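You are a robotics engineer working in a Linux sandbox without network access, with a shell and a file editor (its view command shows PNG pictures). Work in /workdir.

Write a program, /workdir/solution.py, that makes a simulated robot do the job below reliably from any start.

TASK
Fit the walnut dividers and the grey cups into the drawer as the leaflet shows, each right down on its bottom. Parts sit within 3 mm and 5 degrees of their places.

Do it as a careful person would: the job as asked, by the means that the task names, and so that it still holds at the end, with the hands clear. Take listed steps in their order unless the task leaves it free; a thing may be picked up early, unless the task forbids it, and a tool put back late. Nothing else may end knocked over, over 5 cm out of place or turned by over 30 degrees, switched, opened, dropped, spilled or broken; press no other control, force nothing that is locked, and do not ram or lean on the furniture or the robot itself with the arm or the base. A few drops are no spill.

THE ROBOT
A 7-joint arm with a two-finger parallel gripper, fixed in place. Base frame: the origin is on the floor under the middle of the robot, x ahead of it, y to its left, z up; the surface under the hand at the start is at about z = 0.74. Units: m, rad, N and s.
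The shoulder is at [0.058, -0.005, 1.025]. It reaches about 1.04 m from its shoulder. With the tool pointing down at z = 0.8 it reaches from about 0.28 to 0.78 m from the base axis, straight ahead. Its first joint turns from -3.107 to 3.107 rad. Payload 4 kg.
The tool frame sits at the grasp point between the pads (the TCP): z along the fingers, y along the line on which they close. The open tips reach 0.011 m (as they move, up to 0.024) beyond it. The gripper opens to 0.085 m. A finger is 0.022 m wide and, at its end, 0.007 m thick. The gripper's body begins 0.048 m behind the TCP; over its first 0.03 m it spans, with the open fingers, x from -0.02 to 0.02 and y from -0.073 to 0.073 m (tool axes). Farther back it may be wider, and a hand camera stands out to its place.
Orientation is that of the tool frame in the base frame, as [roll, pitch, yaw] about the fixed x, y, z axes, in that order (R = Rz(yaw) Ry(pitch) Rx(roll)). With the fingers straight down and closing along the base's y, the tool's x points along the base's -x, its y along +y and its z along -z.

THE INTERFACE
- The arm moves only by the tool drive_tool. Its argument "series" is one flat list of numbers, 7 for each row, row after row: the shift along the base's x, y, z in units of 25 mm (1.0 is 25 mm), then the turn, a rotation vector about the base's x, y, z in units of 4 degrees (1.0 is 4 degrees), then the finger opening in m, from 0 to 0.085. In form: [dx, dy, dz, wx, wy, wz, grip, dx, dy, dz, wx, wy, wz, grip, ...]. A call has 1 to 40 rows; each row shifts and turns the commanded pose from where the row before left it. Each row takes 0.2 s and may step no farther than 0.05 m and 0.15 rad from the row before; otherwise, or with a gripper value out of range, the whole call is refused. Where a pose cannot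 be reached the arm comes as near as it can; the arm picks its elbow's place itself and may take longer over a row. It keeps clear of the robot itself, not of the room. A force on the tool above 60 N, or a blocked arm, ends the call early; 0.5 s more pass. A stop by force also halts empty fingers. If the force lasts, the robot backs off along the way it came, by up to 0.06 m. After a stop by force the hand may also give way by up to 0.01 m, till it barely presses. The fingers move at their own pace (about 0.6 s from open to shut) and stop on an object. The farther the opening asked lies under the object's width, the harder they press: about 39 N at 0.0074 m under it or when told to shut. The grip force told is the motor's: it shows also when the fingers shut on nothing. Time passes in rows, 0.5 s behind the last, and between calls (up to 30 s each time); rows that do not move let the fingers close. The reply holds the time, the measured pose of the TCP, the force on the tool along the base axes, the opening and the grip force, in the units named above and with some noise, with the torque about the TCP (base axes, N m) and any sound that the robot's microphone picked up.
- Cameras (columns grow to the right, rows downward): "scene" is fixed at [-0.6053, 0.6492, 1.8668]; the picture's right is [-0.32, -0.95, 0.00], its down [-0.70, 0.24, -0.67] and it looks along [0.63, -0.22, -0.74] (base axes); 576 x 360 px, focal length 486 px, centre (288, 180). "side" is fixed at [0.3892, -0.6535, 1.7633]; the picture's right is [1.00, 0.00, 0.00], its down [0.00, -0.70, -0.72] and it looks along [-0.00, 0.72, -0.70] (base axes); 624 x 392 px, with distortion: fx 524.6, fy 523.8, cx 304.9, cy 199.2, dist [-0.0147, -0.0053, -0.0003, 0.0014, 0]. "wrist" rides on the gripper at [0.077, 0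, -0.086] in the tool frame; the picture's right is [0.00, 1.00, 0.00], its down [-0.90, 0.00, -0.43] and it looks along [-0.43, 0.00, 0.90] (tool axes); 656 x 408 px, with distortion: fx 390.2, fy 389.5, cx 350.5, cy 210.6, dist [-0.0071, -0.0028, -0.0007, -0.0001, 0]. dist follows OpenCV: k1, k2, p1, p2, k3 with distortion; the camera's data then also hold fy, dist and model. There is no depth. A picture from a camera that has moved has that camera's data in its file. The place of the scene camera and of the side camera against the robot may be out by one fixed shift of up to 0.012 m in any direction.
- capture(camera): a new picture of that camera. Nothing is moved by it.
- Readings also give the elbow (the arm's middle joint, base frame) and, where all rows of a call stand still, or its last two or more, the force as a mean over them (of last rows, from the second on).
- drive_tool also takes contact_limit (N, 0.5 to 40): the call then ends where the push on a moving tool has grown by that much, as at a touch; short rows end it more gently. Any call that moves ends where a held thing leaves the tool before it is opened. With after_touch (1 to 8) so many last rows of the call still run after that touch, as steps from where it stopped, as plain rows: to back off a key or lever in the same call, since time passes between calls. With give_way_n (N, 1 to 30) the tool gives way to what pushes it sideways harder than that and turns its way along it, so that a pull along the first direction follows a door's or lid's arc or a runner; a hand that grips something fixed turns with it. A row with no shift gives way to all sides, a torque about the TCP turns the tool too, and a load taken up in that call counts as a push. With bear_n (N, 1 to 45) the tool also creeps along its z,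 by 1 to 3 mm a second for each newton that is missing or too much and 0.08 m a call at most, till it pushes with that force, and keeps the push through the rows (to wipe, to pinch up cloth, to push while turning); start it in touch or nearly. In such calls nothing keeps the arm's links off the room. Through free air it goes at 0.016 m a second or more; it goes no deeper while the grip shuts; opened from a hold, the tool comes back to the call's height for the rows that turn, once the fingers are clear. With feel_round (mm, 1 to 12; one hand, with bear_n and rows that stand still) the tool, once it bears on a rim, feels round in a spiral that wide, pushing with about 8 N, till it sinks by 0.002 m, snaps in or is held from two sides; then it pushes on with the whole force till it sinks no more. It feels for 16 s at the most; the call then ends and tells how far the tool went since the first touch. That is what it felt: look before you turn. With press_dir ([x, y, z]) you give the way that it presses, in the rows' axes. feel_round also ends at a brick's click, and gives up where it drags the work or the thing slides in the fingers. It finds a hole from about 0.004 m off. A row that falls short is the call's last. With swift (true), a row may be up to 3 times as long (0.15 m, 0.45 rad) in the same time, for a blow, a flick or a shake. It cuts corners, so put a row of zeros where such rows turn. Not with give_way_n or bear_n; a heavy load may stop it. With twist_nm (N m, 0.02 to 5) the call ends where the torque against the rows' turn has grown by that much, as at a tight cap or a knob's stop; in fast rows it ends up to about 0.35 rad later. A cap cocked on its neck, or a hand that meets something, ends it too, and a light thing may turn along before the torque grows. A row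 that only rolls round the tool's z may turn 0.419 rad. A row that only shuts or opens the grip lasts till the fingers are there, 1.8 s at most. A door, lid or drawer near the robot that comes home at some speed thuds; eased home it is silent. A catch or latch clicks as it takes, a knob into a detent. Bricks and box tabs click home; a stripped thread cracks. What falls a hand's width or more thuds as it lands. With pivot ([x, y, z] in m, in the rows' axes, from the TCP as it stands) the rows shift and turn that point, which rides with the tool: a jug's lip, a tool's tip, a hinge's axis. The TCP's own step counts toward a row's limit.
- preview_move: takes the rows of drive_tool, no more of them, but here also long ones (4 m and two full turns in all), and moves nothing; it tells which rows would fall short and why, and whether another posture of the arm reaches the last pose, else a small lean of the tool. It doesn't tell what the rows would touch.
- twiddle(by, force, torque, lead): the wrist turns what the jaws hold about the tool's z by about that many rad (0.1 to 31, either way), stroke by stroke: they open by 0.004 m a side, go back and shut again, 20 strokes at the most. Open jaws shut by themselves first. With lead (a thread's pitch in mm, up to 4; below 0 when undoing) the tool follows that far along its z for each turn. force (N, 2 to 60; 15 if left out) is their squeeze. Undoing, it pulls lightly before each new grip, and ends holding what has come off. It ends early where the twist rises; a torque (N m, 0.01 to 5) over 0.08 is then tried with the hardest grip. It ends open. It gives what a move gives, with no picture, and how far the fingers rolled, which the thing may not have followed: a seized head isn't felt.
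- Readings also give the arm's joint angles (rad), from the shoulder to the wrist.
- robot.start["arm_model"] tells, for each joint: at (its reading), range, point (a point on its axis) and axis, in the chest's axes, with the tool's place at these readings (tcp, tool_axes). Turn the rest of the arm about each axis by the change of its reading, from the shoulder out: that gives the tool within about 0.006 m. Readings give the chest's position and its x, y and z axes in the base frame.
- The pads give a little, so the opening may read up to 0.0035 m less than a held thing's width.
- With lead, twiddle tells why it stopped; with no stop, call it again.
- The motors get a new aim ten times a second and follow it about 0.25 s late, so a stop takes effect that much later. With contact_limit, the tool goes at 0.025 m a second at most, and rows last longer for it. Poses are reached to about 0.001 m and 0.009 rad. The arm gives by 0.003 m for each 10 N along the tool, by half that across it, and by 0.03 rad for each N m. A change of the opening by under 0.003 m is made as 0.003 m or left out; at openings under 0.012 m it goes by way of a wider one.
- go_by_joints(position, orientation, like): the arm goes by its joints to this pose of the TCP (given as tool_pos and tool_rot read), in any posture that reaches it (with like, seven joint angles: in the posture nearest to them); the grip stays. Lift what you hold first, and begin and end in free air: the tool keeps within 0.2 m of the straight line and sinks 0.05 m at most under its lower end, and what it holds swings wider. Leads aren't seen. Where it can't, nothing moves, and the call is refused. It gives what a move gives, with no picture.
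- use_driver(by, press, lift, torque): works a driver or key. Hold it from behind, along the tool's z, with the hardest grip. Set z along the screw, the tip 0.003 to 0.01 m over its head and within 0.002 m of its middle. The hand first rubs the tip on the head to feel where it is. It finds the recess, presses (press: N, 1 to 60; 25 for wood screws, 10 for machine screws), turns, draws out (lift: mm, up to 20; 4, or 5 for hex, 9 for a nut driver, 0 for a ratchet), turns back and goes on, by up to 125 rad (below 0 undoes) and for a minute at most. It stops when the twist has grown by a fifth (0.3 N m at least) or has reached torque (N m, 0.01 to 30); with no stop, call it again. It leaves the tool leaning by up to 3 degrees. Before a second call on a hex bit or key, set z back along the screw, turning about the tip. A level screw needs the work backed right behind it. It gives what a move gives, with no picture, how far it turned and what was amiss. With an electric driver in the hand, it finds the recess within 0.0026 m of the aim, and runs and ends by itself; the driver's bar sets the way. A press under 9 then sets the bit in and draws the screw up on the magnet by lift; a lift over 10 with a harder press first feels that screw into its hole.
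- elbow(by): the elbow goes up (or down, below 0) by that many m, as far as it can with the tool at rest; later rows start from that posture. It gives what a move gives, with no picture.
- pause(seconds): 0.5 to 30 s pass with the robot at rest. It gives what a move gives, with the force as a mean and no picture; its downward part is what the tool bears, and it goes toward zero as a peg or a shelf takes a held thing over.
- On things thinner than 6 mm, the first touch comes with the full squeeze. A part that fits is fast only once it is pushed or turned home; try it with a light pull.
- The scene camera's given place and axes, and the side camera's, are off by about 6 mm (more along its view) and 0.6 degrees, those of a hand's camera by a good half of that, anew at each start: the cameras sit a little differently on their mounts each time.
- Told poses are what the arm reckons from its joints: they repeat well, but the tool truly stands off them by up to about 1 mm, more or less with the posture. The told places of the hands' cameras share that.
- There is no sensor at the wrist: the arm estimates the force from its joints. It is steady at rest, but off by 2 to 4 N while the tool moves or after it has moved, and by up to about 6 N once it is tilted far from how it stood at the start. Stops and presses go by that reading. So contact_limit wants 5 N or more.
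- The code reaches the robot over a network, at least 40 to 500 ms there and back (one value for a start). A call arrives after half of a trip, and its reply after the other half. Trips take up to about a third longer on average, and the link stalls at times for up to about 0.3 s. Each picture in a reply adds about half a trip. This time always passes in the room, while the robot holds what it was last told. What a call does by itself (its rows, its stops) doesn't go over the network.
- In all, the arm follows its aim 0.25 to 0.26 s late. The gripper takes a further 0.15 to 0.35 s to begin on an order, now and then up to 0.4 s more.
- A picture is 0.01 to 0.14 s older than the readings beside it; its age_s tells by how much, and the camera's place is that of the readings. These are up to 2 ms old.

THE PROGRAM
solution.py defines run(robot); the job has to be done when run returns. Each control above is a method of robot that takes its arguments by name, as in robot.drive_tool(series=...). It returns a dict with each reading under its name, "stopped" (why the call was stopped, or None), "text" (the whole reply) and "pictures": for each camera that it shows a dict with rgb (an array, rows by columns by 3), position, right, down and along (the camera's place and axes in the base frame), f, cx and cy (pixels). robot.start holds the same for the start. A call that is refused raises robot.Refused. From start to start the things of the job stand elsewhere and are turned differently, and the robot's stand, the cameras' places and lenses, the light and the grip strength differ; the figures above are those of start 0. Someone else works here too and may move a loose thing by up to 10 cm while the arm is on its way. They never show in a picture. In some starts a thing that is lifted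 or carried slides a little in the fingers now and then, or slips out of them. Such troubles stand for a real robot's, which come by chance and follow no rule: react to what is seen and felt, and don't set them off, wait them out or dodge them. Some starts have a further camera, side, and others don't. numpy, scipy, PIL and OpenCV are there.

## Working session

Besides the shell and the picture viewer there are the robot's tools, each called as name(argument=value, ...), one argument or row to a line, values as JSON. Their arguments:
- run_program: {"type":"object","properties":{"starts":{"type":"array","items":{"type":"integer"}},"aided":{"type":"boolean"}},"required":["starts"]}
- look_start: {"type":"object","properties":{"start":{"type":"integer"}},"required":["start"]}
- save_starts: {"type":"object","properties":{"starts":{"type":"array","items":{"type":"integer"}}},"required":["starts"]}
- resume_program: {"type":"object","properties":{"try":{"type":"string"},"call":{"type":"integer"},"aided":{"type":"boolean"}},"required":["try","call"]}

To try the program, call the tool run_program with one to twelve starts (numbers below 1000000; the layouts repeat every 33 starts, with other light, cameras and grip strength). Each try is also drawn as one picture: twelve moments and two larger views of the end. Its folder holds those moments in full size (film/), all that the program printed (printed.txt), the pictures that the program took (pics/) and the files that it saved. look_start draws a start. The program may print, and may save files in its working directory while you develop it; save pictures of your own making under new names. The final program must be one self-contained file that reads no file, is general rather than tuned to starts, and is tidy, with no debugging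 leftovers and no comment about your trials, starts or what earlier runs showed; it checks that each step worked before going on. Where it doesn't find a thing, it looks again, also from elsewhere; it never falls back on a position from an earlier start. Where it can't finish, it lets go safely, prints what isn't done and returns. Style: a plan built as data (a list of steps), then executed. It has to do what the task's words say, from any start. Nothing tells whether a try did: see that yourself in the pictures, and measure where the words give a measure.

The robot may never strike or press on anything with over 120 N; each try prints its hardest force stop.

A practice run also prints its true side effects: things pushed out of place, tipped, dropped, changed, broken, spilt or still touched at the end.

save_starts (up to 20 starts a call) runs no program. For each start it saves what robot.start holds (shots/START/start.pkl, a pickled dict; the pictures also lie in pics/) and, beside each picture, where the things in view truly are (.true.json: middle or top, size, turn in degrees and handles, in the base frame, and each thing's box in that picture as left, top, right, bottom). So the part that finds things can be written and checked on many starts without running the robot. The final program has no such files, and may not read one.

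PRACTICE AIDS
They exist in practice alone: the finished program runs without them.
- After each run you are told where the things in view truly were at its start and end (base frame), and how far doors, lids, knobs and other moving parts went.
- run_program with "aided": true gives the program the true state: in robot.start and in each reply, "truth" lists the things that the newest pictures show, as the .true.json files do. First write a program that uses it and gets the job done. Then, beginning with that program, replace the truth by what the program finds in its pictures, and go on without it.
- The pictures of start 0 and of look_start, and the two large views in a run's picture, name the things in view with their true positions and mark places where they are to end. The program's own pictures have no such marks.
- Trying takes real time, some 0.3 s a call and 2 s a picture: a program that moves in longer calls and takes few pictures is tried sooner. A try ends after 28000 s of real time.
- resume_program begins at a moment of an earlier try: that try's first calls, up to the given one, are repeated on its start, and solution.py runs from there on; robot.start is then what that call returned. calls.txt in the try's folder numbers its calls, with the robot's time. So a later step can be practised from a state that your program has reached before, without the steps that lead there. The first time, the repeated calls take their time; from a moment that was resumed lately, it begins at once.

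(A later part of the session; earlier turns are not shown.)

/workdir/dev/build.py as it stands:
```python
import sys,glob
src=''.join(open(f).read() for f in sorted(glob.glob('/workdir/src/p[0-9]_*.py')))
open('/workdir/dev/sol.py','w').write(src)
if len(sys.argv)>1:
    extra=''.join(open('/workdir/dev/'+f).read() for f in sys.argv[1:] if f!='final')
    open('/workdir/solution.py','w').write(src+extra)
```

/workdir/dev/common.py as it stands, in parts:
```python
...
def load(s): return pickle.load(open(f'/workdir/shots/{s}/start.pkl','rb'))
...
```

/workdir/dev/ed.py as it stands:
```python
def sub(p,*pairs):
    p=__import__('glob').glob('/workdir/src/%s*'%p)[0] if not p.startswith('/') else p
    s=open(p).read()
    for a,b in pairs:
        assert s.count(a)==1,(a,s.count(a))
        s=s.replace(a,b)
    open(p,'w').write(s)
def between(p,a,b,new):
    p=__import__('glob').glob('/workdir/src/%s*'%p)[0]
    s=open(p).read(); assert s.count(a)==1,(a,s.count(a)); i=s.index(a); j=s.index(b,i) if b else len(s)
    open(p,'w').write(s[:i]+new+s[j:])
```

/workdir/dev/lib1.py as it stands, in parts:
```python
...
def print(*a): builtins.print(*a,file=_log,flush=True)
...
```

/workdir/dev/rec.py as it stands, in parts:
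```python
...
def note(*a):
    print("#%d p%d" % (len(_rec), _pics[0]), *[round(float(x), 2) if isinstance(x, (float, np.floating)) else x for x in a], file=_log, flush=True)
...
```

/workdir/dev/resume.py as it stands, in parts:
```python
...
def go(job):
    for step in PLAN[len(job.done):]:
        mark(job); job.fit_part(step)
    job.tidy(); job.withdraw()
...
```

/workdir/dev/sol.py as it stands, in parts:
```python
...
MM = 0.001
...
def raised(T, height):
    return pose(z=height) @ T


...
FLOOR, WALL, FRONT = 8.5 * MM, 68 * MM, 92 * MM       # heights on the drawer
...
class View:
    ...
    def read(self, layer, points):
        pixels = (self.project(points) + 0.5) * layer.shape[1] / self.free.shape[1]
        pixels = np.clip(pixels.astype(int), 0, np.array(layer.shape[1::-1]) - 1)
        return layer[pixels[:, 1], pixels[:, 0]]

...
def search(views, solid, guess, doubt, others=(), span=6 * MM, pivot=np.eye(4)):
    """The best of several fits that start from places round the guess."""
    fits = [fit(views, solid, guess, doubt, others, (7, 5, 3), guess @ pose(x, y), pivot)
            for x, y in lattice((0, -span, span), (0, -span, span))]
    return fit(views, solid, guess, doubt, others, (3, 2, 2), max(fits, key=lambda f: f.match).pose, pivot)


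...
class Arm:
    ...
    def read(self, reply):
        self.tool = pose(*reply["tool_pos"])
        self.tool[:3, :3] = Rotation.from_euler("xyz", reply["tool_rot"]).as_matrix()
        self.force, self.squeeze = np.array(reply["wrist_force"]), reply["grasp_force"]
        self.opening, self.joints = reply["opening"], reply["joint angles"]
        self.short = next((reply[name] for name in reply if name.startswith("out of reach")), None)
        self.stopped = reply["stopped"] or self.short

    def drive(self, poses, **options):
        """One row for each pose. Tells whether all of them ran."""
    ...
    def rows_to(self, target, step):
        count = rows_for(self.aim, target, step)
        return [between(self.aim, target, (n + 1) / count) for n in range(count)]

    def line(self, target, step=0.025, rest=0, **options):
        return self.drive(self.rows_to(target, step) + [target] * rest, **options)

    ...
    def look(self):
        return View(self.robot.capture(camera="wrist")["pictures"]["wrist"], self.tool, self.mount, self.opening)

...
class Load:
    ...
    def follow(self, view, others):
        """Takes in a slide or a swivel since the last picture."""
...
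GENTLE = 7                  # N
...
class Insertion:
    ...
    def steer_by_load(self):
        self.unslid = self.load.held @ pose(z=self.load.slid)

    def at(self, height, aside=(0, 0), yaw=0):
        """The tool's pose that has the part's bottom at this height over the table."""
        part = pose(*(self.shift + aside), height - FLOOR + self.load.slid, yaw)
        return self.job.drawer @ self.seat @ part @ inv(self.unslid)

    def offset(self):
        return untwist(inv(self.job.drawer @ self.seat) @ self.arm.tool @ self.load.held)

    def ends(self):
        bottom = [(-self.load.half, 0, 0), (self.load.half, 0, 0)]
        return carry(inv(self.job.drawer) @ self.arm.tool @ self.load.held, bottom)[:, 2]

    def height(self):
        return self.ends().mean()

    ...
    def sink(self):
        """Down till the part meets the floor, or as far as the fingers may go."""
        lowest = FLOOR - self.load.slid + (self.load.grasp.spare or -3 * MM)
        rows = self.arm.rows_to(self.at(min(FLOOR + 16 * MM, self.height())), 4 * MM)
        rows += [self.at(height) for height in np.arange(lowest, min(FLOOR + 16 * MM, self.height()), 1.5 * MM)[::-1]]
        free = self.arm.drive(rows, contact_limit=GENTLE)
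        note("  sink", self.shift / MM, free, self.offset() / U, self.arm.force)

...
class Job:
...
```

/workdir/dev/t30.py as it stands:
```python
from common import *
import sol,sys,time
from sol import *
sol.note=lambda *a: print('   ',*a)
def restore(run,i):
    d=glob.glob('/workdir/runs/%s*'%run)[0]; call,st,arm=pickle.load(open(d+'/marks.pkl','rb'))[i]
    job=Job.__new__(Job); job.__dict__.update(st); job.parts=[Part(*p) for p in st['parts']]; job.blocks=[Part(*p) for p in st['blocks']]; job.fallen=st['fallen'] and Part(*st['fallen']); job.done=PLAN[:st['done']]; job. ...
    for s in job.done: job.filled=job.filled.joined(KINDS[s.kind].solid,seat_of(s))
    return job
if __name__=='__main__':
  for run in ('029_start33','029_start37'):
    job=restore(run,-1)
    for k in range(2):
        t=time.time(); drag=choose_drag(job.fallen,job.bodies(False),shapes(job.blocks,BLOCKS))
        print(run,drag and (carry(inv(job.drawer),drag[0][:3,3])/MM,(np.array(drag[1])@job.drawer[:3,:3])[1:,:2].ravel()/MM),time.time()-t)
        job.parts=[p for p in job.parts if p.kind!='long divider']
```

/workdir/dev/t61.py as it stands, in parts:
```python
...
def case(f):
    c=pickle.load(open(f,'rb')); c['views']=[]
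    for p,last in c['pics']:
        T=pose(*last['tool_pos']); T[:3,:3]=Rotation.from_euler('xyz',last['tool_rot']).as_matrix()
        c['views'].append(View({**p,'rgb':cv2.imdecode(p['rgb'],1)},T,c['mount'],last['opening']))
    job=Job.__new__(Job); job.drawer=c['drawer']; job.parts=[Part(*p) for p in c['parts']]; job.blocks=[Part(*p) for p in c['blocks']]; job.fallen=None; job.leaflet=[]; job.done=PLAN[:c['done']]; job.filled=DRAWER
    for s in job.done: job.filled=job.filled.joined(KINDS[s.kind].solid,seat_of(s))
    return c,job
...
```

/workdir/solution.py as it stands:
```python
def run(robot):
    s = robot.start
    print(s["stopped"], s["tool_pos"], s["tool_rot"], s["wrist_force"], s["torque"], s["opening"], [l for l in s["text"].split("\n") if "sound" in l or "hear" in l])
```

View /workdir/v/e51.png

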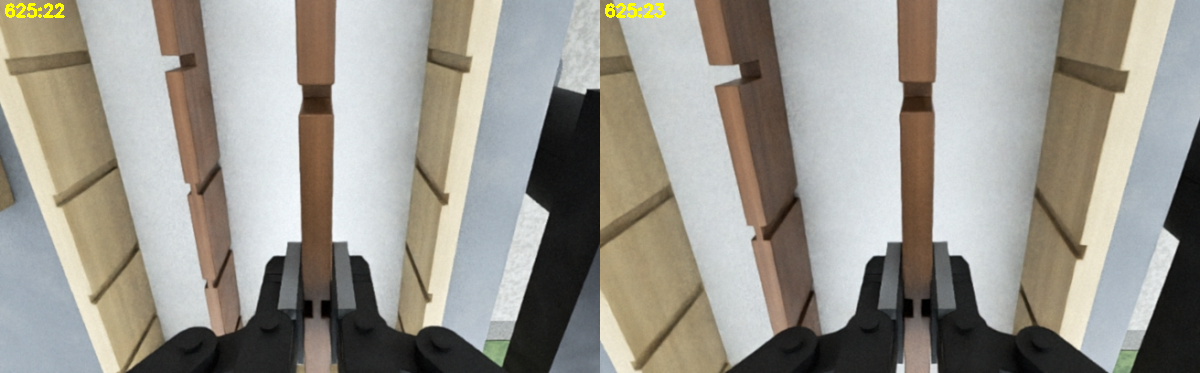

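```bash
cd /workdir/runs; python3 - <<'E'
import glob,re,numpy as np
rows=[]
for f in sorted(glob.glob('03[6-9]*/log.txt')+glob.glob('04[1-5]*/log.txt')+glob.glob('052*/log.txt')):
    kind=None; L=open(f).read().split('\n')
    for i,l in enumerate(L):
        m=re.search(r'PICK (long|short|cross|cup)',l)
        if m: kind=m.group(1)
        if ' sink ' in l:
            a=[np.array(x.split(),float) for x in re.findall(r'\[([-\d. e]+)\]',l)]
            n=sum('PRESS' in k for k in L[i:i+14] ) 
            pr=[]
            for k in L[i+1:]:
                if 'MARK' in k or 'PICK' in k: break
                if 'PRESS' in k: pr.append(k.split()[5])
            rows.append((f[:-8],kind,'True' in l,a[1][2],a[1],a[2],pr))
for k in ('long','cross','short','cup'):
    z=np.array([r[3] for r in rows if r[1]==k]); print(k,len(z),np.percentile(z,[0,5,50,95,99,100]).round(1))
for r in rows:
    if (r[3]>3 and r[1]!='cup') or len(r[6])>1 or (r[1]=='cup' and not r[2]): print(*r)
E
grep -l "passed its limit" 0[2-5]*/log.txt
```

```text
long 126 [-2.6 -1.4  0.3  4.8 36.7 39.1]
cross 124 [-1.9 -0.7  0.3  1.2  1.4  1.4]
short 374 [-1.  -0.5  0.3  1.1  3.7 28.9]
cup 185 [ 2.1  8.  12.  12.5 12.7 31.1]
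037_start53 short False 16.27 [-0.29  0.13 16.27  0.09  0.52 -0.13] [-1.7 -1.2  0.7] ['21.15', '21.45', '21.35', '21.25', '21.35', '21.15', '21.15', '21.25']
037_start53 short False 0.3 [ 0.23  0.21  0.3  -0.09  0.79  0.06] [-1.1 -0.8  0.9] ['21.27', '21.27', '21.17', '21.27', '21.17', '21.27', '21.17', '21.17']
038_start160 long False 9.02 [-0.38  0.2   9.02 -0.14 -0.06 -0.01] [-0.2  1.2 -2.8] ['9.71', '0.51']
038_start162 long True -0.0 [-0.26 -0.1  -0.   -0.08  0.01  0.01] [-0.2 -2.6  5. ] ['14.28', '-0.02']
038_start163 long False 5.48 [-0.16  0.13  5.48  0.1   0.16  0.18] [ 0.4 -0.9 -0.2] ['0.34']
038_start166 long False 10.36 [-0.57  0.34 10.36  0.09  0.08  0.05] [-1.8  0.1  0.2] ['-0.51']
038_start167 short False 5.89 [-0.92  0.1   5.89  0.04  3.47 -0.02] [-1.8 -0.2  1.1] ['-0.03']
039_start201 long False 34.64 [-0.56 -0.36 34.64  0.23 -1.    0.26] [-0.4 -0.5 -0.6] ['33.4', '-0.0']
039_start207 short False 4.76 [-0.51  0.1   4.76  0.03  1.83  0.12] [1.1 1.  1.2] ['0.23']
039_start228 long False 39.11 [ 0.3  -0.47 39.11 -0.06  1.69 -0.04] [-0.5 -0.8  2.2] ['39.76', '36.56', '31.22', '0.1', '0.06']
039_start229 long False 37.36 [ 1.300e-01 -1.900e-01  3.736e+01  7.000e-02  1.240e+00 -1.000e-02] [0.3 0.5 1. ] ['36.35', '35.85', '0.14', '0.05', '-0.05']
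042_start13 long False 29.41 [-0.34 -0.11 29.41  0.06  0.04  0.13] [ 0.5 -0.6  2.5] ['30.83', '30.83', '15.88', '45.78', '30.63', '6.87', '54.69', '30.83']
042_start29 cup False 31.14 [ 0.93 -0.26 31.14  0.16 -0.48  0.22] [2.3 1.8 2.1] ['41.92', '41.82', '43.02', '41.72', '41.62', '42.02', '43.02', '42.02']
042_start4 short False 28.9 [ 1.39e+00 -6.00e-02  2.89e+01 -3.00e-02 -1.00e-02  2.00e-02] [-1.3  1.3  1. ] ['37.71', '37.11', '37.51', '37.21', '37.11', '37.11', '36.91', '37.21']
043_start25 short False 3.31 [-0.43 -0.36  3.31 -0.09  0.82 -0.07] [ 1.  -0.9  2.3] ['-0.02']
044_start57 cup True 11.72 [ 0.03 -0.24 11.72 -0.21 -0.34  0.27] [4.5 0.9 1.4] ['25.73', '1.33']
```

```bash
cd /workdir/runs; for r in 039_start201 039_start228 039_start229 038_start160 038_start166 038_start162; do echo == $r; python3 - $r <<'E'
import sys,re,numpy as np
L=open(sys.argv[1]+'/log.txt').read().split('\n')
for i,l in enumerate(L[:90]):
    if ' sink ' in l:
        a=[np.array(x.split(),float) for x in re.findall(r'\[([-\d. e+]+)\]',l)]
        if a[1][2]>8 or '14.28' in ''.join(L[i:i+4]):
            for k in L[i-9:i+1]:
                if '!!' not in k or 'row' in k: print(k[:175])
E
done
```

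```text
== 039_start201
#74 p22    hand 0.9 [ 0.99 -0.08 -0.74  0.04  0.56 -0.03]
#74 p22    drawer 0.83 [ 0.27 -0.15  0.25  0.01  0.01 -0.01] ends [100.95 101.63] 
#76 p22    settle [-0.16  0.02 66.94 -0.11 -0.11 -0.21]
#77 p22    settle [ 0.12  0.16 67.14 -0.11 -0.11  0.19]
#78 p22    settle [ 0.12  0.16 67.14 -0.11 -0.11 -0.1 ]
#79 p22   push 68.0 [0. 0.] True [-0.52 -0.22 46.54  0.18 -0.05  0.3 ] [-1.8  0.9 -0.2]
#80 p23    follow 0.88 -0.96 0.9 0.26
#80 p23    drawer 0.8 [-0.04  0.34  0.22 -0.05 -0.01  0.04] ends [51.58 58.53] 
#81 p23   !! drive_tool stopped in row 6: the force on the tool changed by as much as was asked []
#81 p23   sink [0. 0.] False [-0.56 -0.36 34.64  0.23 -1.    0.26] [-0.4 -0.5 -0.6]
== 039_start228
#67 p21 PICK long divider tilt 0.19 roll 86.41 seen 0.93 448 [ 0.48 -0.12  0.02 -0.12 -0.09  0.16] 
#70 p21 shut 9.1 [-0.31  0.14 -0.02  0.06  0.05  0.18] [-0.8 -0.4  1.8] 27.8
#73 p22    hand 0.86 [-0.33 -0.06 -0.69  0.05 -0.19 -0.06]
#73 p22    drawer 0.85 [ 0.21 -0.44 -0.59  0.05  0.01 -0.02] ends [102.1  101.37] 
#75 p22    settle [-0.21 -0.19 67.32  0.15  0.1   0.1 ]
#76 p22   push 68.0 [0. 0.] True [ 0.78 -0.09 46.32 -0.03 -0.02  0.1 ] [ 1.2 -1.1  2. ]
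#77 p23    follow 0.82 1.8 0.83 0.46
#77 p23    drawer 0.83 [-0.03  0.55  0.43  0.03 -0.02  0.08] ends [60.97 48.7 ] 
#78 p23   !! drive_tool stopped in row 4: the force on the tool changed by as much as was asked []
#78 p23   sink [0. 0.] False [ 0.3  -0.47 39.11 -0.06  1.69 -0.04] [-0.5 -0.8  2.2]
== 039_start229
#70 p22    settle [ 0.3  -0.02 66.84 -0.01 -0.2   0.18]
#71 p22    settle [ 0.15 -0.08 67.04 -0.08 -0.14 -0.22]
#72 p22    settle [ 0.2  -0.18 67.14 -0.08 -0.2  -0.22]
#73 p22    settle [ 0.35 -0.36 67.44 -0.07 -0.14  0.18]
#74 p22    settle [-0.05 -0.41 66.34 -0.13 -0.14  0.07]
#75 p22   push 68.0 [0. 0.] True [ 0.88 -0.09 46.44  0.05 -0.03  0.07] [-0.5  0.3  0. ]
#76 p23    follow 0.85 1.39 0.83 -1.33
#76 p23    drawer 0.78 [ 0.3   0.18  0.18 -0.02 -0.05  0.02] ends [59.62 50.26] 
#77 p23   !! drive_tool stopped in row 5: the force on the tool changed by as much as was asked []
#77 p23   sink [0. 0.] False [ 0.13 -0.19 37.36  0.07  1.24 -0.01] [0.3 0.5 1. ]
== 038_start160
#69 p22    hand 0.87 [ 0.64  0.02 -0.51 -0.04 -0.17  0.11]
#69 p22    drawer 0.81 [-0.42  0.01 -0.21  0.06  0.05 -0.12] ends [101.62 101.45] 
#71 p22    settle [-0.44  0.38 67.04  0.   -0.02 -0.2 ]
#72 p22    settle [ 0.12 -0.51 66.64 -0.05 -0.02  0.26]
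#73 p22    settle [ 0.05  0.16 67.24 -0.01 -0.02 -0.09]
#74 p22   push 68.0 [0. 0.] True [ 0.47  0.34 46.14 -0.12 -0.14  0.2 ] [ 0.6  1.4 -1. ]
#75 p23    follow 0.87 -0.1 0.87 -0.11
#75 p23    drawer 0.78 [ 0.41  0.48  0.02  0.02 -0.06  0.03] ends [53.81 55.47] 
#76 p23   !! drive_tool stopped in row 16: the force on the tool changed by as much as was asked []
#76 p23   sink [0. 0.] False [-0.38  0.2   9.02 -0.14 -0.06 -0.01] [-0.2  1.2 -2.8]
== 038_start166
#64 p21 PICK long divider tilt 0.11 roll -89.94 seen 0.95 432 [-0.38 -0.96 -0.31 -0.1   0.02 -0.  ] 
#67 p21 shut 8.8 [ 0.42 -0.68  0.46  0.23  0.1  -0.07] [ 1.  -0.1 -0.1] 35.1
#70 p22    hand 0.95 [ 0.3   0.01 -0.41  0.    0.61  0.08]
#70 p22    drawer 0.91 [ 0.1  -0.48 -0.4   0.06 -0.05  0.04] ends [102.06 102.51] 
#72 p22    settle [-0.29  0.17 67.08  0.09 -0.02 -0.03]
#73 p22   push 68.0 [0. 0.] True [-0.14  0.24 46.49  0.03  0.09  0.14] [-0.9 -0.8  1.5]
#74 p23    follow 0.93 0.07 0.93 0.03
#74 p23    drawer 0.83 [ 0.17  0.51  0.33 -0.01 -0.03  0.09] ends [55.54 54.43] 
#75 p23   !! drive_tool stopped in row 17: the force on the tool changed by as much as was asked []
#75 p23   sink [0. 0.] False [-0.57  0.34 10.36  0.09  0.08  0.05] [-1.8  0.1  0.2]
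== 038_start162
#71 p22    settle [ 0.04 -0.33 67.04 -0.1  -0.16  0.28]
#72 p22    settle [-0.15 -0.33 66.64 -0.11 -0.1   0.16]
#73 p22    settle [-0.4   0.02 67.14 -0.11 -0.04 -0.24]
#74 p22    settle [-0.03 -0.12 67.14 -0.11 -0.16  0.16]
#75 p22    settle [-0.26  0.16 66.44 -0.11 -0.04 -0.12]
#76 p22    settle [-0.26  0.16 66.84 -0.11 -0.04 -0.01]
#77 p22   push 68.0 [0. 0.] True [-0.28  0.09 46.04 -0.11  0.07  0.16] [ 1.7 -1.8  0.9]
#78 p23    follow 0.94 0.14 0.94 -0.09
#78 p23    drawer 0.8 [-0.11  0.6   0.44 -0.03  0.03 -0.02] ends [55.28 53.8 ] 
#79 p23   sink [0. 0.] True [-0.26 -0.1  -0.   -0.08  0.01  0.01] [-0.2 -2.6  5. ]
```

```bash
cd /workdir/dev; cat t62.py | head -30; cd ../runs; python3 - <<'E'
import glob,re,numpy as np
R={}
for f in sorted(glob.glob('03[6-9]*/log.txt')+glob.glob('04[1-5]*/log.txt')):
    kind=None; L=open(f).read().split('\n')
    for i,l in enumerate(L):
        m=re.search(r'PICK (long|short|cross|cup)',l)
        if m: kind=m.group(1)
        m=re.search(r'ends \[([-\d. ]+)\]',l)
        if m: e=np.array(m.group(1).split(),float)
        if ' sink ' in l:
            a=[np.array(x.split(),float) for x in re.findall(r'\[([-\d. e+]+)\]',l)]
            R.setdefault(kind,[]).append((round(abs(e[1]-e[0]),1),round(a[1][2],1),f[:-8]))
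for k,v in R.items(): print(k,np.percentile([x[0] for x in v],[50,90,95]),sorted(v)[-12 if k=='long' else -4:])
E
```

```text
# replays the steps of recorded runs, and tries a sideways shift in each check of the part in hand
from t30 import *
import re
sol.note=lambda *a:None; sol.true_part=lambda *a:''
class Off(Exception): pass
class Replay:
    class Refused(Exception): pass
    def __init__(s,rec,i): s.rec,s.i=rec,i
    def __getattr__(s,n):
        def call(**k):
            if s.i>=len(s.rec) or s.rec[s.i][0]!=n: raise Off
            rep=dict(s.rec[s.i][2]); s.i+=1; s.last=rep
            if rep.get('pictures'): rep['pictures']={c:{**p,'rgb':cv2.imdecode(p['rgb'],1)} for c,p in rep['pictures'].items()}
            return rep
        return call
SH=(8,1.5,0.5,0.1,0.3,0.4),[pose(x*MM) for x in (0,-4,4,-8,8,-12,12)]
_check=Load.check; _sight=Job.sight
def check(self,view):
    m,c=self.compare(view,self.SLIDES); r,s=self.compare(view,SH); tr=R.last.get('truth'); d=''
    if tr:
        T=view.tool@self.held; mid=carry(T,self.solid.middle); t=min(tr,key=lambda t:norm(mid-t['centre'])); d=((carry(inv(T),t['centre'])-self.solid.middle)/MM).round(1)
    print(run,R.i,self.kind[:2],'slide %.2f z %.1f x %.1f | shift %.2f x %.1f |'%(m,c[2]/MM,c[0]/MM,r,s[0]/MM),d,flush=True)
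    return _check(self,view)
def sight(job,grasp):
    g=_sight(job,grasp)
    if R.i in late:
        x,y,t=late[R.i]; new=g.part._replace(pose=g.part.pose@pose(x*MM,y*MM,0,t*DEG)); job.forget(g.part); job.parts.append(new); return g._replace(part=new)
    return g
Load.check=check; Job.sight=sight
for d in sorted(sum((glob.glob('/workdir/runs/%s*'%a) for a in sys.argv[2:]),[])):
long [2.6  8.77 9.6 ] [(np.float64(8.9), np.float64(0.3), '039_start216'), (np.float64(9.2), np.float64(-0.1), '042_start7'), (np.float64(9.2), np.float64(0.4), '041_start453'), (np.float64(9.4), np.float64(37.4), '039_start229'), (np.float64(9.6), np.float64(-1.8), '044_start57'), (np.float64(9.6), np.float64(-0.8), '039_start230'), (np.float64(9.8), np.float64(0.5), '042_start4'), (np.float64(10.0), np.float64(0.5), '044_start64'), (np.float64(10.4), np.float64(0.1), '041_start447'), (np.float64(10.7), np.float64(0.2), '041_start347'), (np.float64(12.3), np.float64(39.1), '039_start228'), (np.float64(12.5), np.float64(-1.1), '037_start52')]
cross [3.    5.49  5.895] [(np.float64(6.3), np.float64(1.1), '042_start15'), (np.float64(6.7), np.float64(-0.2), '038_start157'), (np.float64(7.0), np.float64(0.1), '044_start58'), (np.float64(7.8), np.float64(-0.3), '036_start46')]
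short [0.3 0.6 0.9] [(np.float64(1.7), np.float64(0.3), '039_start204'), (np.float64(1.7), np.float64(0.6), '039_start230'), (np.float64(2.1), np.float64(4.8), '039_start207'), (np.float64(4.1), np.float64(5.9), '038_start167')]
cup [0.3 0.9 1.1] [(np.float64(1.8), np.float64(3.3), '042_start19'), (np.float64(1.8), np.float64(9.0), '038_start163'), (np.float64(2.1), np.float64(12.5), '038_start161'), (np.float64(2.5), np.float64(12.0), '038_start158')]
```

```bash
cd /workdir/dev; cp -r ../src ../src_051; python3 - <<'E'
from ed import *
between('p4','    def sink(self):','    def run(self):','''    def sink(self):
        """Down till the part meets the floor, or as far as the fingers may go. If it sticks, it is set level again."""
        for _ in range(4):
            lowest = FLOOR - self.load.slid + (self.load.grasp.spare or -3 * MM)
            near = min(FLOOR + 16 * MM, self.height())
            rows = [self.at(height) for height in np.arange(lowest, near, 1.5 * MM)[::-1]]
            self.arm.drive(self.arm.rows_to(self.at(near), 4 * MM) + rows, contact_limit=GENTLE)
            note("  sink", self.shift / MM, not self.arm.stopped, self.offset() / U, self.arm.force)
            if self.height() < FLOOR + self.load.grasp.spare + 12 * MM:
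                return
            self.load.follow(self.arm.look(), [(self.job.filled, self.job.drawer)])
            note("  STUCK", self.ends() / MM)
            self.shift = self.shift - (0.5 * MM * np.sign(np.diff(self.ends())[0]), 0)
            self.steer_by_load()
            self.arm.line(self.at(self.height() + 3 * MM), rest=1)

''')
E
cat > xreplay.py <<'E'

# ---- development only: feeds the recorded replies of the first calls, then goes live
import glob as _g
_cases = {"039_start228": 77, "039_start229": 76, "039_start201": 80, "042_start13": 0}
class _Hybrid:
    def __init__(s, r):
        s.r, s.Refused, s.i = r, r.Refused, 0
        name, s.n = open("/workdir/dev/case.txt").read().split() if _os.path.exists("/workdir/dev/case.txt") else (None, 0)
        s.n = int(s.n); s.start, s.rec = _pk.load(open("/workdir/runs/%s/rec.pkl" % name, "rb")); s.rec = s.rec[:s.n]
    def __getattr__(s, n):
        def call(**k):
            if s.i >= s.n: return getattr(s.r, n)(**k)
            name, old, rep = s.rec[s.i]; s.i += 1; rep = dict(rep); assert name == n, (s.i, name, n)
            if n == "drive_tool" and (len(old["series"]) != len(k["series"]) or abs(np.array(old["series"]) - k["series"]).max() > 0.01): note("differs", s.i)
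            if rep.get("pictures"): rep["pictures"] = {c: {**p, "rgb": cv2.imdecode(p["rgb"], 1)} for c, p in rep["pictures"].items()}
            return rep
        return call
PLAN = PLAN[:2]
Job.wanted = lambda self, kind: {"long divider": 2 - len(self.done), "crossbar": 2, "short divider": 6, "cup": 3}[kind]
_run2 = run
def run(robot): _run2(_Hybrid(robot))
E
echo 039_start228 77 > case.txt; python3 build.py rec.py xreplay.py; cat resume.py | head -20
```

```text
# usage: resume.py RUN INDEX extra.py... -> solution.py that restores the job at that mark and calls go(job)
import sys,glob,pickle,base64
d=glob.glob('/workdir/runs/%s*'%sys.argv[1])[0]; marks=pickle.load(open(d+'/marks.pkl','rb')); m=marks[int(sys.argv[2])]
src=''.join(open(f).read() for f in sorted(glob.glob('/workdir/src/p[0-9]_*.py')))+open('/workdir/dev/rec.py').read()
src+='''

def go(job):
    for step in PLAN[len(job.done):]:
        mark(job); job.fit_part(step)
    job.tidy(); job.withdraw()
'''+''.join(open('/workdir/dev/'+f).read() for f in sys.argv[3:])+'''

def _run(robot):
    import base64
    call, st, arm = _pk.loads(base64.b64decode(%r)); _base[:] = call, 0
    job = Job.__new__(Job); job.robot = robot; job.__dict__.update(st); job.parts = [Part(*p) for p in st["parts"]]
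    job.blocks = [Part(*p) for p in st["blocks"]]; job.fallen = st["fallen"] and Part(*st["fallen"]); job.done = PLAN[:st["done"]]
    job.first_blocks = [Part(*p) for p in st.get("first_blocks", st["blocks"])]
    job.arm = Arm.__new__(Arm); job.arm.__dict__.update(arm); job.arm.robot = robot
    job.leaflet = [(LEAFLET, T) for T in st.get("leaflet_at", [])]; job.filled = DRAWER; job.load = job.doubted = None; job.tried = []
```

resume_program(
  try="039_start228",
  call=77,
)

```text
start 228: the program ran to its end; ended at 215 s after 15 calls; force stops 0; side effects: none; picture: runs/055_start228/film.png
truly, at the start (base frame, m): long divider middle [0.486, 0.512, 0.77], turned -44.0 degrees; long divider middle [0.514, 0.541, 0.77], turned -44.0 degrees; notched crossbar middle [0.165, 0.682, 0.77], turned -19.0 degrees; notched crossbar middle [0.205, 0.668, 0.77], turned -19.0 degrees; short divider middle [0.433, 0.114, 0.77], turned -38.0 degrees; short divider middle [0.469, 0.086, 0.77], turned -38.0 degrees; short divider middle [0.504, 0.058, 0.77], turned -38.0 degrees; short divider middle [0.547, 0.249, 0.77], turned -45.0 degrees; short divider middle [0.579, 0.218, 0.77], turned -45.0 degrees; short divider middle [0.611, 0.186, 0.77], turned -45.0 degrees; square cup middle [0.026, 0.509, 0.769], turned -49.0 degrees; square cup middle [-0.021, 0.708, 0.769], turned -44.0 degrees; square cup middle [0.031, 0.772, 0.769], turned -129.0 degrees; wide slotted block middle [0.469, 0.086, 0.751], turned -38.0 degrees; wide slotted block middle [0.579, 0.218, 0.751], turned -45.0 degrees; grooved drawer middle [0.332, 0.396, 0.786], turned -45.0 degrees
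truly, at the end (base frame, m): long divider middle [0.349, 0.428, 0.771], turned -45.0 degrees; long divider middle [0.301, 0.378, 0.771], turned -45.0 degrees; notched crossbar middle [0.165, 0.682, 0.77], turned -19.0 degrees; notched crossbar middle [0.205, 0.668, 0.77], turned -19.0 degrees; short divider middle [0.433, 0.114, 0.77], turned -38.0 degrees; short divider middle [0.469, 0.086, 0.77], turned -38.0 degrees; short divider middle [0.504, 0.058, 0.77], turned -38.0 degrees; short divider middle [0.547, 0.249, 0.77], turned -45.0 degrees; short divider middle [0.579, 0.218, 0.77], turned -45.0 degrees; short divider middle [0.611, 0.186, 0.77], turned -45.0 degrees; square cup middle [0.026, 0.509, 0.769], turned -49.0 degrees; square cup middle [-0.021, 0.708, 0.769], turned -44.0 degrees; square cup middle [0.031, 0.772, 0.769], turned -129.0 degrees; grooved drawer middle [0.332, 0.396, 0.786], turned -45.0 degrees; long slotted block middle [0.499, 0.526, 0.751], turned 47.0 degrees; narrow slotted block middle [0.185, 0.675, 0.751], turned -19.0 degrees
```

```bash
cd /workdir/dev; grep -c differs ../runs/055*/log.txt; awk -F'[# ]' '$2>=76' ../runs/055*/log.txt | cut -c1-170; echo 039_start229 76 > case.txt
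```

```text
0
#76 p22   push 68.0 [0. 0.] True [ 0.78 -0.09 46.32 -0.03 -0.02  0.1 ] [ 1.2 -1.1  2. ]
#77 p23    follow 0.82 1.8 0.83 0.46
#77 p23    drawer 0.83 [-0.03  0.55  0.43  0.03 -0.02  0.08] ends [60.97 48.7 ] 
#78 p23   !! drive_tool stopped in row 5: the force on the tool changed by as much as was asked []
#78 p23   sink [0. 0.] False [ 0.37 -0.54 38.91 -0.06  1.69  0.02] [-0.3 -0.2  2.3]
#79 p24    follow 0.88 1.6 0.88 0.1
#79 p24   STUCK [58.75 36.11]
#81 p24   !! drive_tool stopped in row 4: the force on the tool changed by as much as was asked []
#81 p24   sink [0.5 0. ] False [ 0.53  0.39 32.84  0.24 -0.09 -0.08] [-0.9 -0.9  1.5]
#82 p25    follow 0.92 1.64 0.93 0.92
#82 p25   STUCK [46.69 36.  ]
#84 p25   !! drive_tool stopped in row 18: the force on the tool changed by as much as was asked []
#84 p25   sink [1. 0.] False [ 0.78 -0.16  0.18 -0.05 -0.05 -0.1 ] [-1.4  0.1  1.8]
#88 p25   !! drive_tool stopped in row 16: the force on the tool changed by as much as was asked []
#88 p25   PRESS 0 True 0.16 [-1.1 -1.7  0.7] 
#92 p25 real 70.11 cpu 16.64
```

resume_program(
  try="039_start229",
  call=76,
)

```text
start 229: the program ran to its end; ended at 224 s after 20 calls; force stops 0; side effects: none; picture: runs/056_start229/film.png
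truly, at the start (base frame, m): long divider middle [0.612, -0.141, 0.77], turned -94.0 degrees; long divider middle [0.652, -0.144, 0.77], turned -94.0 degrees; notched crossbar middle [0.525, 0.228, 0.77], turned -85.0 degrees; notched crossbar middle [0.529, 0.186, 0.77], turned -85.0 degrees; short divider middle [0.378, -0.365, 0.77], turned -77.0 degrees; short divider middle [0.388, -0.408, 0.77], turned -77.0 degrees; short divider middle [0.399, -0.452, 0.77], turned -77.0 degrees; short divider middle [0.573, -0.399, 0.77], turned -88.0 degrees; short divider middle [0.574, -0.444, 0.77], turned -88.0 degrees; short divider middle [0.576, -0.489, 0.77], turned -88.0 degrees; square cup middle [0.324, 0.205, 0.769], turned 11.0 degrees; square cup middle [0.372, 0.345, 0.769], turned 163.0 degrees; square cup middle [0.56, 0.352, 0.769], turned 80.0 degrees; grooved drawer middle [0.415, -0.105, 0.786], turned -90.0 degrees; long slotted block middle [0.632, -0.142, 0.751], turned -4.0 degrees; narrow slotted block middle [0.527, 0.207, 0.751], turned -85.0 degrees
truly, at the end (base frame, m): long divider middle [0.449, -0.095, 0.771], turned -90.0 degrees; long divider middle [0.38, -0.096, 0.771], turned -90.0 degrees; notched crossbar middle [0.525, 0.228, 0.77], turned -85.0 degrees; notched crossbar middle [0.529, 0.186, 0.77], turned -85.0 degrees; short divider middle [0.378, -0.365, 0.77], turned -77.0 degrees; short divider middle [0.388, -0.408, 0.77], turned -77.0 degrees; short divider middle [0.399, -0.452, 0.77], turned -77.0 degrees; short divider middle [0.573, -0.399, 0.77], turned -88.0 degrees; short divider middle [0.574, -0.444, 0.77], turned -88.0 degrees; short divider middle [0.576, -0.489, 0.77], turned -88.0 degrees; square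 cup middle [0.324, 0.205, 0.769], turned 11.0 degrees; square cup middle [0.372, 0.345, 0.769], turned 163.0 degrees; square cup middle [0.56, 0.352, 0.769], turned 80.0 degrees; grooved drawer middle [0.415, -0.105, 0.786], turned -90.0 degrees; long slotted block middle [0.632, -0.142, 0.751], turned -4.0 degrees; wide slotted block middle [0.388, -0.408, 0.751], turned -77.0 degrees
```

```bash
cd /workdir/dev; grep -c differs ../runs/056*/log.txt; awk -F'[# ]' '$2>=76' ../runs/056*/log.txt | cut -c1-170; echo 039_start201 80 > case.txt
```

```text
0
#76 p23    follow 0.85 1.39 0.83 -1.33
#76 p23    drawer 0.78 [ 0.3   0.18  0.18 -0.02 -0.05  0.02] ends [59.62 50.26] 
#77 p23   !! drive_tool stopped in row 5: the force on the tool changed by as much as was asked []
#77 p23   sink [0. 0.] False [ 0.04  0.01 34.06  0.07  1.35 -0.01] [0.3 0.1 1.8]
#78 p24    follow 0.81 1.16 0.76 -0.91
#78 p24   STUCK [51.2  33.94]
#80 p24   !! drive_tool stopped in row 4: the force on the tool changed by as much as was asked []
#80 p24   sink [0.5 0. ] False [ 0.49 -0.44 32.8   0.   -0.13  0.11] [-0.7  0.5  1.3]
#81 p25    follow 0.91 1.71 0.84 -1.71
#81 p25   STUCK [46.73 35.85]
#83 p25   !! drive_tool stopped in row 3: the force on the tool changed by as much as was asked []
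#83 p25   sink [1. 0.] False [ 0.64  0.05 33.52 -0.01  0.21  0.11] [-0.3  1.6 -0.8]
#84 p26    follow 0.92 2.3 0.9 -1.11
#84 p26   STUCK [50.62 33.39]
#86 p26   !! drive_tool stopped in row 5: the force on the tool changed by as much as was asked []
#86 p26   sink [1.5 0. ] False [ 0.21 -0.2  27.19  0.05 -0.19  0.17] [1.7 0.2 0.7]
#87 p27    follow 0.89 -2.2 0.93 3.02
#87 p27   STUCK [27.52 43.95]
#92 p27   !! drive_tool stopped in row 24: the force on the tool changed by as much as was asked []
#92 p27   PRESS 0 True 0.25 [1.1 1.2 1.3] 
#96 p27 real 75.73 cpu 16.68
```

resume_program(
  try="039_start201",
  call=80,
)

```text
start 201: the program ran to its end; ended at 209 s after 15 calls; force stops 0; side effects: none; picture: runs/057_start201/film.png
truly, at the start (base frame, m): long divider middle [0.394, 0.583, 0.77], turned -35.0 degrees; long divider middle [0.417, 0.615, 0.77], turned -35.0 degrees; notched crossbar middle [0.083, 0.649, 0.77], turned -51.0 degrees; notched crossbar middle [0.11, 0.616, 0.77], turned -51.0 degrees; short divider middle [0.414, 0.174, 0.77], turned -6.0 degrees; short divider middle [0.459, 0.17, 0.77], turned -6.0 degrees; short divider middle [0.504, 0.165, 0.77], turned -6.0 degrees; short divider middle [0.643, 0.348, 0.77], turned -63.0 degrees; short divider middle [0.663, 0.308, 0.77], turned -63.0 degrees; short divider middle [0.683, 0.268, 0.77], turned -63.0 degrees; square cup middle [-0.012, 0.671, 0.769], turned -47.0 degrees; square cup middle [0.052, 0.729, 0.769], turned -61.0 degrees; square cup middle [0.194, 0.829, 0.769], turned 81.0 degrees; grooved drawer middle [0.297, 0.432, 0.786], turned -45.0 degrees; narrow slotted block middle [0.096, 0.633, 0.751], turned -51.0 degrees; long slotted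 block middle [0.405, 0.599, 0.751], turned 55.0 degrees
truly, at the end (base frame, m): long divider middle [0.315, 0.463, 0.771], turned -45.0 degrees; long divider middle [0.265, 0.415, 0.771], turned -45.0 degrees; notched crossbar middle [0.083, 0.649, 0.77], turned -51.0 degrees; notched crossbar middle [0.11, 0.616, 0.77], turned -51.0 degrees; short divider middle [0.414, 0.174, 0.77], turned -6.0 degrees; short divider middle [0.459, 0.17, 0.77], turned -6.0 degrees; short divider middle [0.504, 0.165, 0.77], turned -6.0 degrees; short divider middle [0.643, 0.348, 0.77], turned -63.0 degrees; short divider middle [0.663, 0.308, 0.77], turned -63.0 degrees; short divider middle [0.683, 0.268, 0.77], turned -63.0 degrees; square cup middle [-0.012, 0.671, 0.769], turned -47.0 degrees; square cup middle [0.052, 0.729, 0.769], turned -61.0 degrees; square cup middle [0.194, 0.829, 0.769], turned 81.0 degrees; grooved drawer middle [0.297, 0.432, 0.786], turned -45.0 degrees; long slotted block middle [0.405, 0.598, 0.751], turned 55.0 degrees; wide slotted block middle [0.459, 0.17, 0.751], turned -6.0 degrees
```

```bash
cd /workdir/dev; grep -c differs ../runs/057*/log.txt; awk -F'[# ]' '$2>=80' ../runs/057*/log.txt | cut -c1-170
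```

```text
0
#80 p23    follow 0.88 -0.96 0.9 0.26
#80 p23    drawer 0.8 [-0.04  0.34  0.22 -0.05 -0.01  0.04] ends [51.58 58.53] 
#81 p23   !! drive_tool stopped in row 6: the force on the tool changed by as much as was asked []
#81 p23   sink [0. 0.] False [-0.63 -0.19 34.74  0.17 -1.    0.15] [-1.5  0.6 -0.9]
#82 p24    follow 0.88 -1.74 0.84 -0.23
#82 p24   STUCK [33.85 52.73]
#84 p24   !! drive_tool stopped in row 5: the force on the tool changed by as much as was asked []
#84 p24   sink [-0.5  0. ] False [-0.67  0.08 29.89  0.05  0.06  0.16] [ 0.2 -0.5  0.9]
#85 p25    follow 0.97 -2.89 0.79 -1.96
#85 p25   STUCK [28.74 48.17]
#87 p25   !! drive_tool stopped in row 18: the force on the tool changed by as much as was asked []
#87 p25   sink [-1.  0.] False [-0.84 -0.01 -0.1  -0.07  0.1   0.17] [-0.1 -0.2  0.2]
#91 p25   !! drive_tool stopped in row 17: the force on the tool changed by as much as was asked []
#91 p25   PRESS 0 True -0.1 [0.2 0.9 1.7] 
#95 p25 real 68.6 cpu 16.08
```

```bash
cd /workdir/dev; python3 - <<'E'
from ed import *
sub('p4',('''        for _ in range(4):
            lowest =''','''        for away in (1.1, 0.6, 0.6, 0.6):           # mm from the end that rubs in its groove
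            lowest ='''),('(0.5 * MM * np.sign(np.diff(self.ends())[0]), 0)','(away * MM * np.sign(np.diff(self.ends())[0]), 0)'))
E
echo 039_start229 76 > case.txt; python3 build.py rec.py xreplay.py
```

```text
(no output)
```

resume_program(
  try="039_start229",
  call=76,
)

```text
start 229: the program ran to its end; ended at 216 s after 12 calls; force stops 0; side effects: none; picture: runs/058_start229/film.png
truly, at the start (base frame, m): long divider middle [0.612, -0.141, 0.77], turned -94.0 degrees; long divider middle [0.652, -0.144, 0.77], turned -94.0 degrees; notched crossbar middle [0.525, 0.228, 0.77], turned -85.0 degrees; notched crossbar middle [0.529, 0.186, 0.77], turned -85.0 degrees; short divider middle [0.378, -0.365, 0.77], turned -77.0 degrees; short divider middle [0.388, -0.408, 0.77], turned -77.0 degrees; short divider middle [0.399, -0.452, 0.77], turned -77.0 degrees; short divider middle [0.573, -0.399, 0.77], turned -88.0 degrees; short divider middle [0.574, -0.444, 0.77], turned -88.0 degrees; short divider middle [0.576, -0.489, 0.77], turned -88.0 degrees; square cup middle [0.324, 0.205, 0.769], turned 11.0 degrees; square cup middle [0.372, 0.345, 0.769], turned 163.0 degrees; square cup middle [0.56, 0.352, 0.769], turned 80.0 degrees; grooved drawer middle [0.415, -0.105, 0.786], turned -90.0 degrees; long slotted block middle [0.632, -0.142, 0.751], turned -4.0 degrees; narrow slotted block middle [0.527, 0.207, 0.751], turned -85.0 degrees
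truly, at the end (base frame, m): long divider middle [0.449, -0.095, 0.771], turned -90.0 degrees; long divider middle [0.381, -0.095, 0.771], turned -90.0 degrees; notched crossbar middle [0.525, 0.228, 0.77], turned -85.0 degrees; notched crossbar middle [0.529, 0.186, 0.77], turned -85.0 degrees; short divider middle [0.378, -0.365, 0.77], turned -77.0 degrees; short divider middle [0.388, -0.408, 0.77], turned -77.0 degrees; short divider middle [0.399, -0.452, 0.77], turned -77.0 degrees; short divider middle [0.573, -0.399, 0.77], turned -88.0 degrees; short divider middle [0.574, -0.444, 0.77], turned -88.0 degrees; short divider middle [0.576, -0.489, 0.77], turned -88.0 degrees; square cup middle [0.324, 0.205, 0.769], turned 11.0 degrees; square cup middle [0.372, 0.345, 0.769], turned 163.0 degrees; square cup middle [0.56, 0.352, 0.769], turned 80.0 degrees; grooved drawer middle [0.415, -0.105, 0.786], turned -90.0 degrees; long slotted block middle [0.632, -0.142, 0.751], turned -4.0 degrees; wide slotted block middle [0.388, -0.408, 0.751], turned -77.0 degrees
```

```bash
cd /workdir/dev; awk -F'[# ]' '$2>=77' ../runs/058*/log.txt | grep -v '!!' | cut -c1-170; echo 039_start201 80 > case.txt
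```

```text
#77 p23   sink [0. 0.] False [ 0.19 -0.19 36.46  0.07  1.29 -0.01] [1.  0.7 1.4]
#78 p24    follow 0.86 1.3 0.83 -0.66
#78 p24   STUCK [53.89 36.05]
#80 p24   sink [1.1 0. ] False [ 0.64 -0.25 -0.2  -0.12  0.13 -0.07] [0.1 2.  1.2]
#84 p24   PRESS 0 True 0.25 [0.  1.9 1.1] 
#88 p24 real 54.28 cpu 14.89
```

resume_program(
  try="039_start201",
  call=80,
)

```text
start 201: the program ran to its end; ended at 205 s after 12 calls; force stops 0; side effects: none; picture: runs/059_start201/film.png
truly, at the start (base frame, m): long divider middle [0.394, 0.583, 0.77], turned -35.0 degrees; long divider middle [0.417, 0.615, 0.77], turned -35.0 degrees; notched crossbar middle [0.083, 0.649, 0.77], turned -51.0 degrees; notched crossbar middle [0.11, 0.616, 0.77], turned -51.0 degrees; short divider middle [0.414, 0.174, 0.77], turned -6.0 degrees; short divider middle [0.459, 0.17, 0.77], turned -6.0 degrees; short divider middle [0.504, 0.165, 0.77], turned -6.0 degrees; short divider middle [0.643, 0.348, 0.77], turned -63.0 degrees; short divider middle [0.663, 0.308, 0.77], turned -63.0 degrees; short divider middle [0.683, 0.268, 0.77], turned -63.0 degrees; square cup middle [-0.012, 0.671, 0.769], turned -47.0 degrees; square cup middle [0.052, 0.729, 0.769], turned -61.0 degrees; square cup middle [0.194, 0.829, 0.769], turned 81.0 degrees; grooved drawer middle [0.297, 0.432, 0.786], turned -45.0 degrees; narrow slotted block middle [0.096, 0.633, 0.751], turned -51.0 degrees; long slotted block middle [0.405, 0.599, 0.751], turned 55.0 degrees
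truly, at the end (base frame, m): long divider middle [0.315, 0.463, 0.771], turned -45.0 degrees; long divider middle [0.265, 0.414, 0.771], turned -45.0 degrees; notched crossbar middle [0.083, 0.649, 0.77], turned -51.0 degrees; notched crossbar middle [0.11, 0.616, 0.77], turned -51.0 degrees; short divider middle [0.414, 0.174, 0.77], turned -6.0 degrees; short divider middle [0.459, 0.17, 0.77], turned -6.0 degrees; short divider middle [0.504, 0.165, 0.77], turned -6.0 degrees; short divider middle [0.643, 0.348, 0.77], turned -63.0 degrees; short divider middle [0.663, 0.308, 0.77], turned -63.0 degrees; short divider middle [0.683, 0.268, 0.77], turned -63.0 degrees; square cup middle [-0.012, 0.671, 0.769], turned -47.0 degrees; square cup middle [0.052, 0.729, 0.769], turned -61.0 degrees; square cup middle [0.194, 0.829, 0.769], turned 81.0 degrees; grooved drawer middle [0.297, 0.432, 0.786], turned -45.0 degrees; long slotted block middle [0.405, 0.598, 0.751], turned 55.0 degrees; wide slotted block middle [0.459, 0.17, 0.751], turned -6.0 degrees
```

```bash
cd /workdir/dev; awk -F'[# ]' '$2>=81' ../runs/059*/log.txt | grep -v '!!' | cut -c1-170; echo 039_start228 77 > case.txt
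```

```text
#81 p23   sink [0. 0.] False [-0.46  0.07 33.94  0.23 -0.94  0.15] [-2.2 -0.9  0.2]
#82 p24    follow 0.88 -1.69 0.88 -0.07
#82 p24   STUCK [33.43 51.54]
#84 p24   sink [-1.1  0. ] False [-1.31  0.08 -0.01  0.05  0.35  0.04] [ 0.   0.1 -0.3]
#88 p24   PRESS 0 True -0.0 [1.  0.2 0.5] 
#92 p24 real 60.02 cpu 15.39
```

resume_program(
  try="039_start228",
  call=77,
)

```text
start 228: the program ran to its end; ended at 220 s after 20 calls; force stops 0; side effects: none; picture: runs/060_start228/film.png
truly, at the start (base frame, m): long divider middle [0.486, 0.512, 0.77], turned -44.0 degrees; long divider middle [0.514, 0.541, 0.77], turned -44.0 degrees; notched crossbar middle [0.165, 0.682, 0.77], turned -19.0 degrees; notched crossbar middle [0.205, 0.668, 0.77], turned -19.0 degrees; short divider middle [0.433, 0.114, 0.77], turned -38.0 degrees; short divider middle [0.469, 0.086, 0.77], turned -38.0 degrees; short divider middle [0.504, 0.058, 0.77], turned -38.0 degrees; short divider middle [0.547, 0.249, 0.77], turned -45.0 degrees; short divider middle [0.579, 0.218, 0.77], turned -45.0 degrees; short divider middle [0.611, 0.186, 0.77], turned -45.0 degrees; square cup middle [0.026, 0.509, 0.769], turned -49.0 degrees; square cup middle [-0.021, 0.708, 0.769], turned -44.0 degrees; square cup middle [0.031, 0.772, 0.769], turned -129.0 degrees; wide slotted block middle [0.469, 0.086, 0.751], turned -38.0 degrees; wide slotted block middle [0.579, 0.218, 0.751], turned -45.0 degrees; grooved drawer middle [0.332, 0.396, 0.786], turned -45.0 degrees
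truly, at the end (base frame, m): long divider middle [0.349, 0.428, 0.771], turned -45.0 degrees; long divider middle [0.301, 0.379, 0.771], turned -45.0 degrees; notched crossbar middle [0.165, 0.682, 0.77], turned -19.0 degrees; notched crossbar middle [0.205, 0.668, 0.77], turned -19.0 degrees; short divider middle [0.433, 0.114, 0.77], turned -38.0 degrees; short divider middle [0.469, 0.086, 0.77], turned -38.0 degrees; short divider middle [0.504, 0.058, 0.77], turned -38.0 degrees; short divider middle [0.579, 0.218, 0.77], turned -45.0 degrees; short divider middle [0.611, 0.186, 0.77], turned -45.0 degrees; square cup middle [0.026, 0.509, 0.769], turned -49.0 degrees; square cup middle [-0.021, 0.708, 0.769], turned -44.0 degrees; square cup middle [0.031, 0.772, 0.769], turned -129.0 degrees; grooved drawer middle [0.332, 0.396, 0.786], turned -45.0 degrees; long slotted block middle [0.499, 0.526, 0.751], turned 47.0 degrees; narrow slotted block middle [0.185, 0.675, 0.751], turned -19.0 degrees; wide slotted block middle [0.579, 0.218, 0.751], turned -45.0 degrees
```

```bash
cd /workdir/dev; awk -F'[# ]' '$2>=78' ../runs/060*/log.txt | grep -v '!!' | cut -c1-170
```

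```text
#78 p23   sink [0. 0.] False [ 0.16 -0.33 39.31 -0.06  1.69  0.02] [-0.5 -0.7  2. ]
#79 p24    follow 0.91 1.76 0.84 -0.08
#79 p24   STUCK [59.67 35.99]
#81 p24   sink [1.1 0. ] False [ 0.74 -0.27 39.54 -0.17  0.18 -0.11] [-0.6 -0.2  1.6]
#82 p25    follow 0.9 3.1 0.79 3.65
#82 p25   STUCK [59.33 36.79]
#84 p25   sink [1.7 0. ] False [ 0.83  0.3  40.23  0.13  0.01 -0.2 ] [-2.3 -0.3 -0.1]
#85 p26    follow 0.9 1.37 0.88 0.17
#85 p26   STUCK [53.46 43.99]
#87 p26   sink [2.3 0. ] False [ 0.27  0.1  29.28  0.13  0.11 -0.08] [-2.7  1.6  2.2]
#88 p27    follow 0.95 -2.73 0.87 -0.8
#88 p27   STUCK [28.82 46.85]
#93 p27   PRESS 0 True 0.06 [-0.4 -1.3  3.6] 
#97 p27 real 82.76 cpu 16.66
```

```bash
cd /workdir/dev; python3 - <<'E'
from ed import *
sub('p4',('''            self.load.follow(self.arm.look(), [(self.job.filled, self.job.drawer)])
            note("  STUCK", self.ends() / MM)
            self.shift = self.shift - (away * MM * np.sign(np.diff(self.ends())[0]), 0)
            self.steer_by_load()
            self.arm.line(self.at(self.height() + 3 * MM), rest=1)
''','''            self.arm.line(raised(self.arm.aim, 4 * MM), 2 * MM, rest=1)
            self.load.follow(self.arm.look(), [(self.job.filled, self.job.drawer)])
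            note("  STUCK", self.ends() / MM)
            self.shift = self.shift - (away * MM * np.sign(np.diff(self.ends())[0]), 0)
            self.steer_by_load()
            self.arm.line(self.at(self.height()), rest=1)
'''))
E
echo 039_start228 77 > case.txt; python3 build.py rec.py xreplay.py
```

```text
(no output)
```

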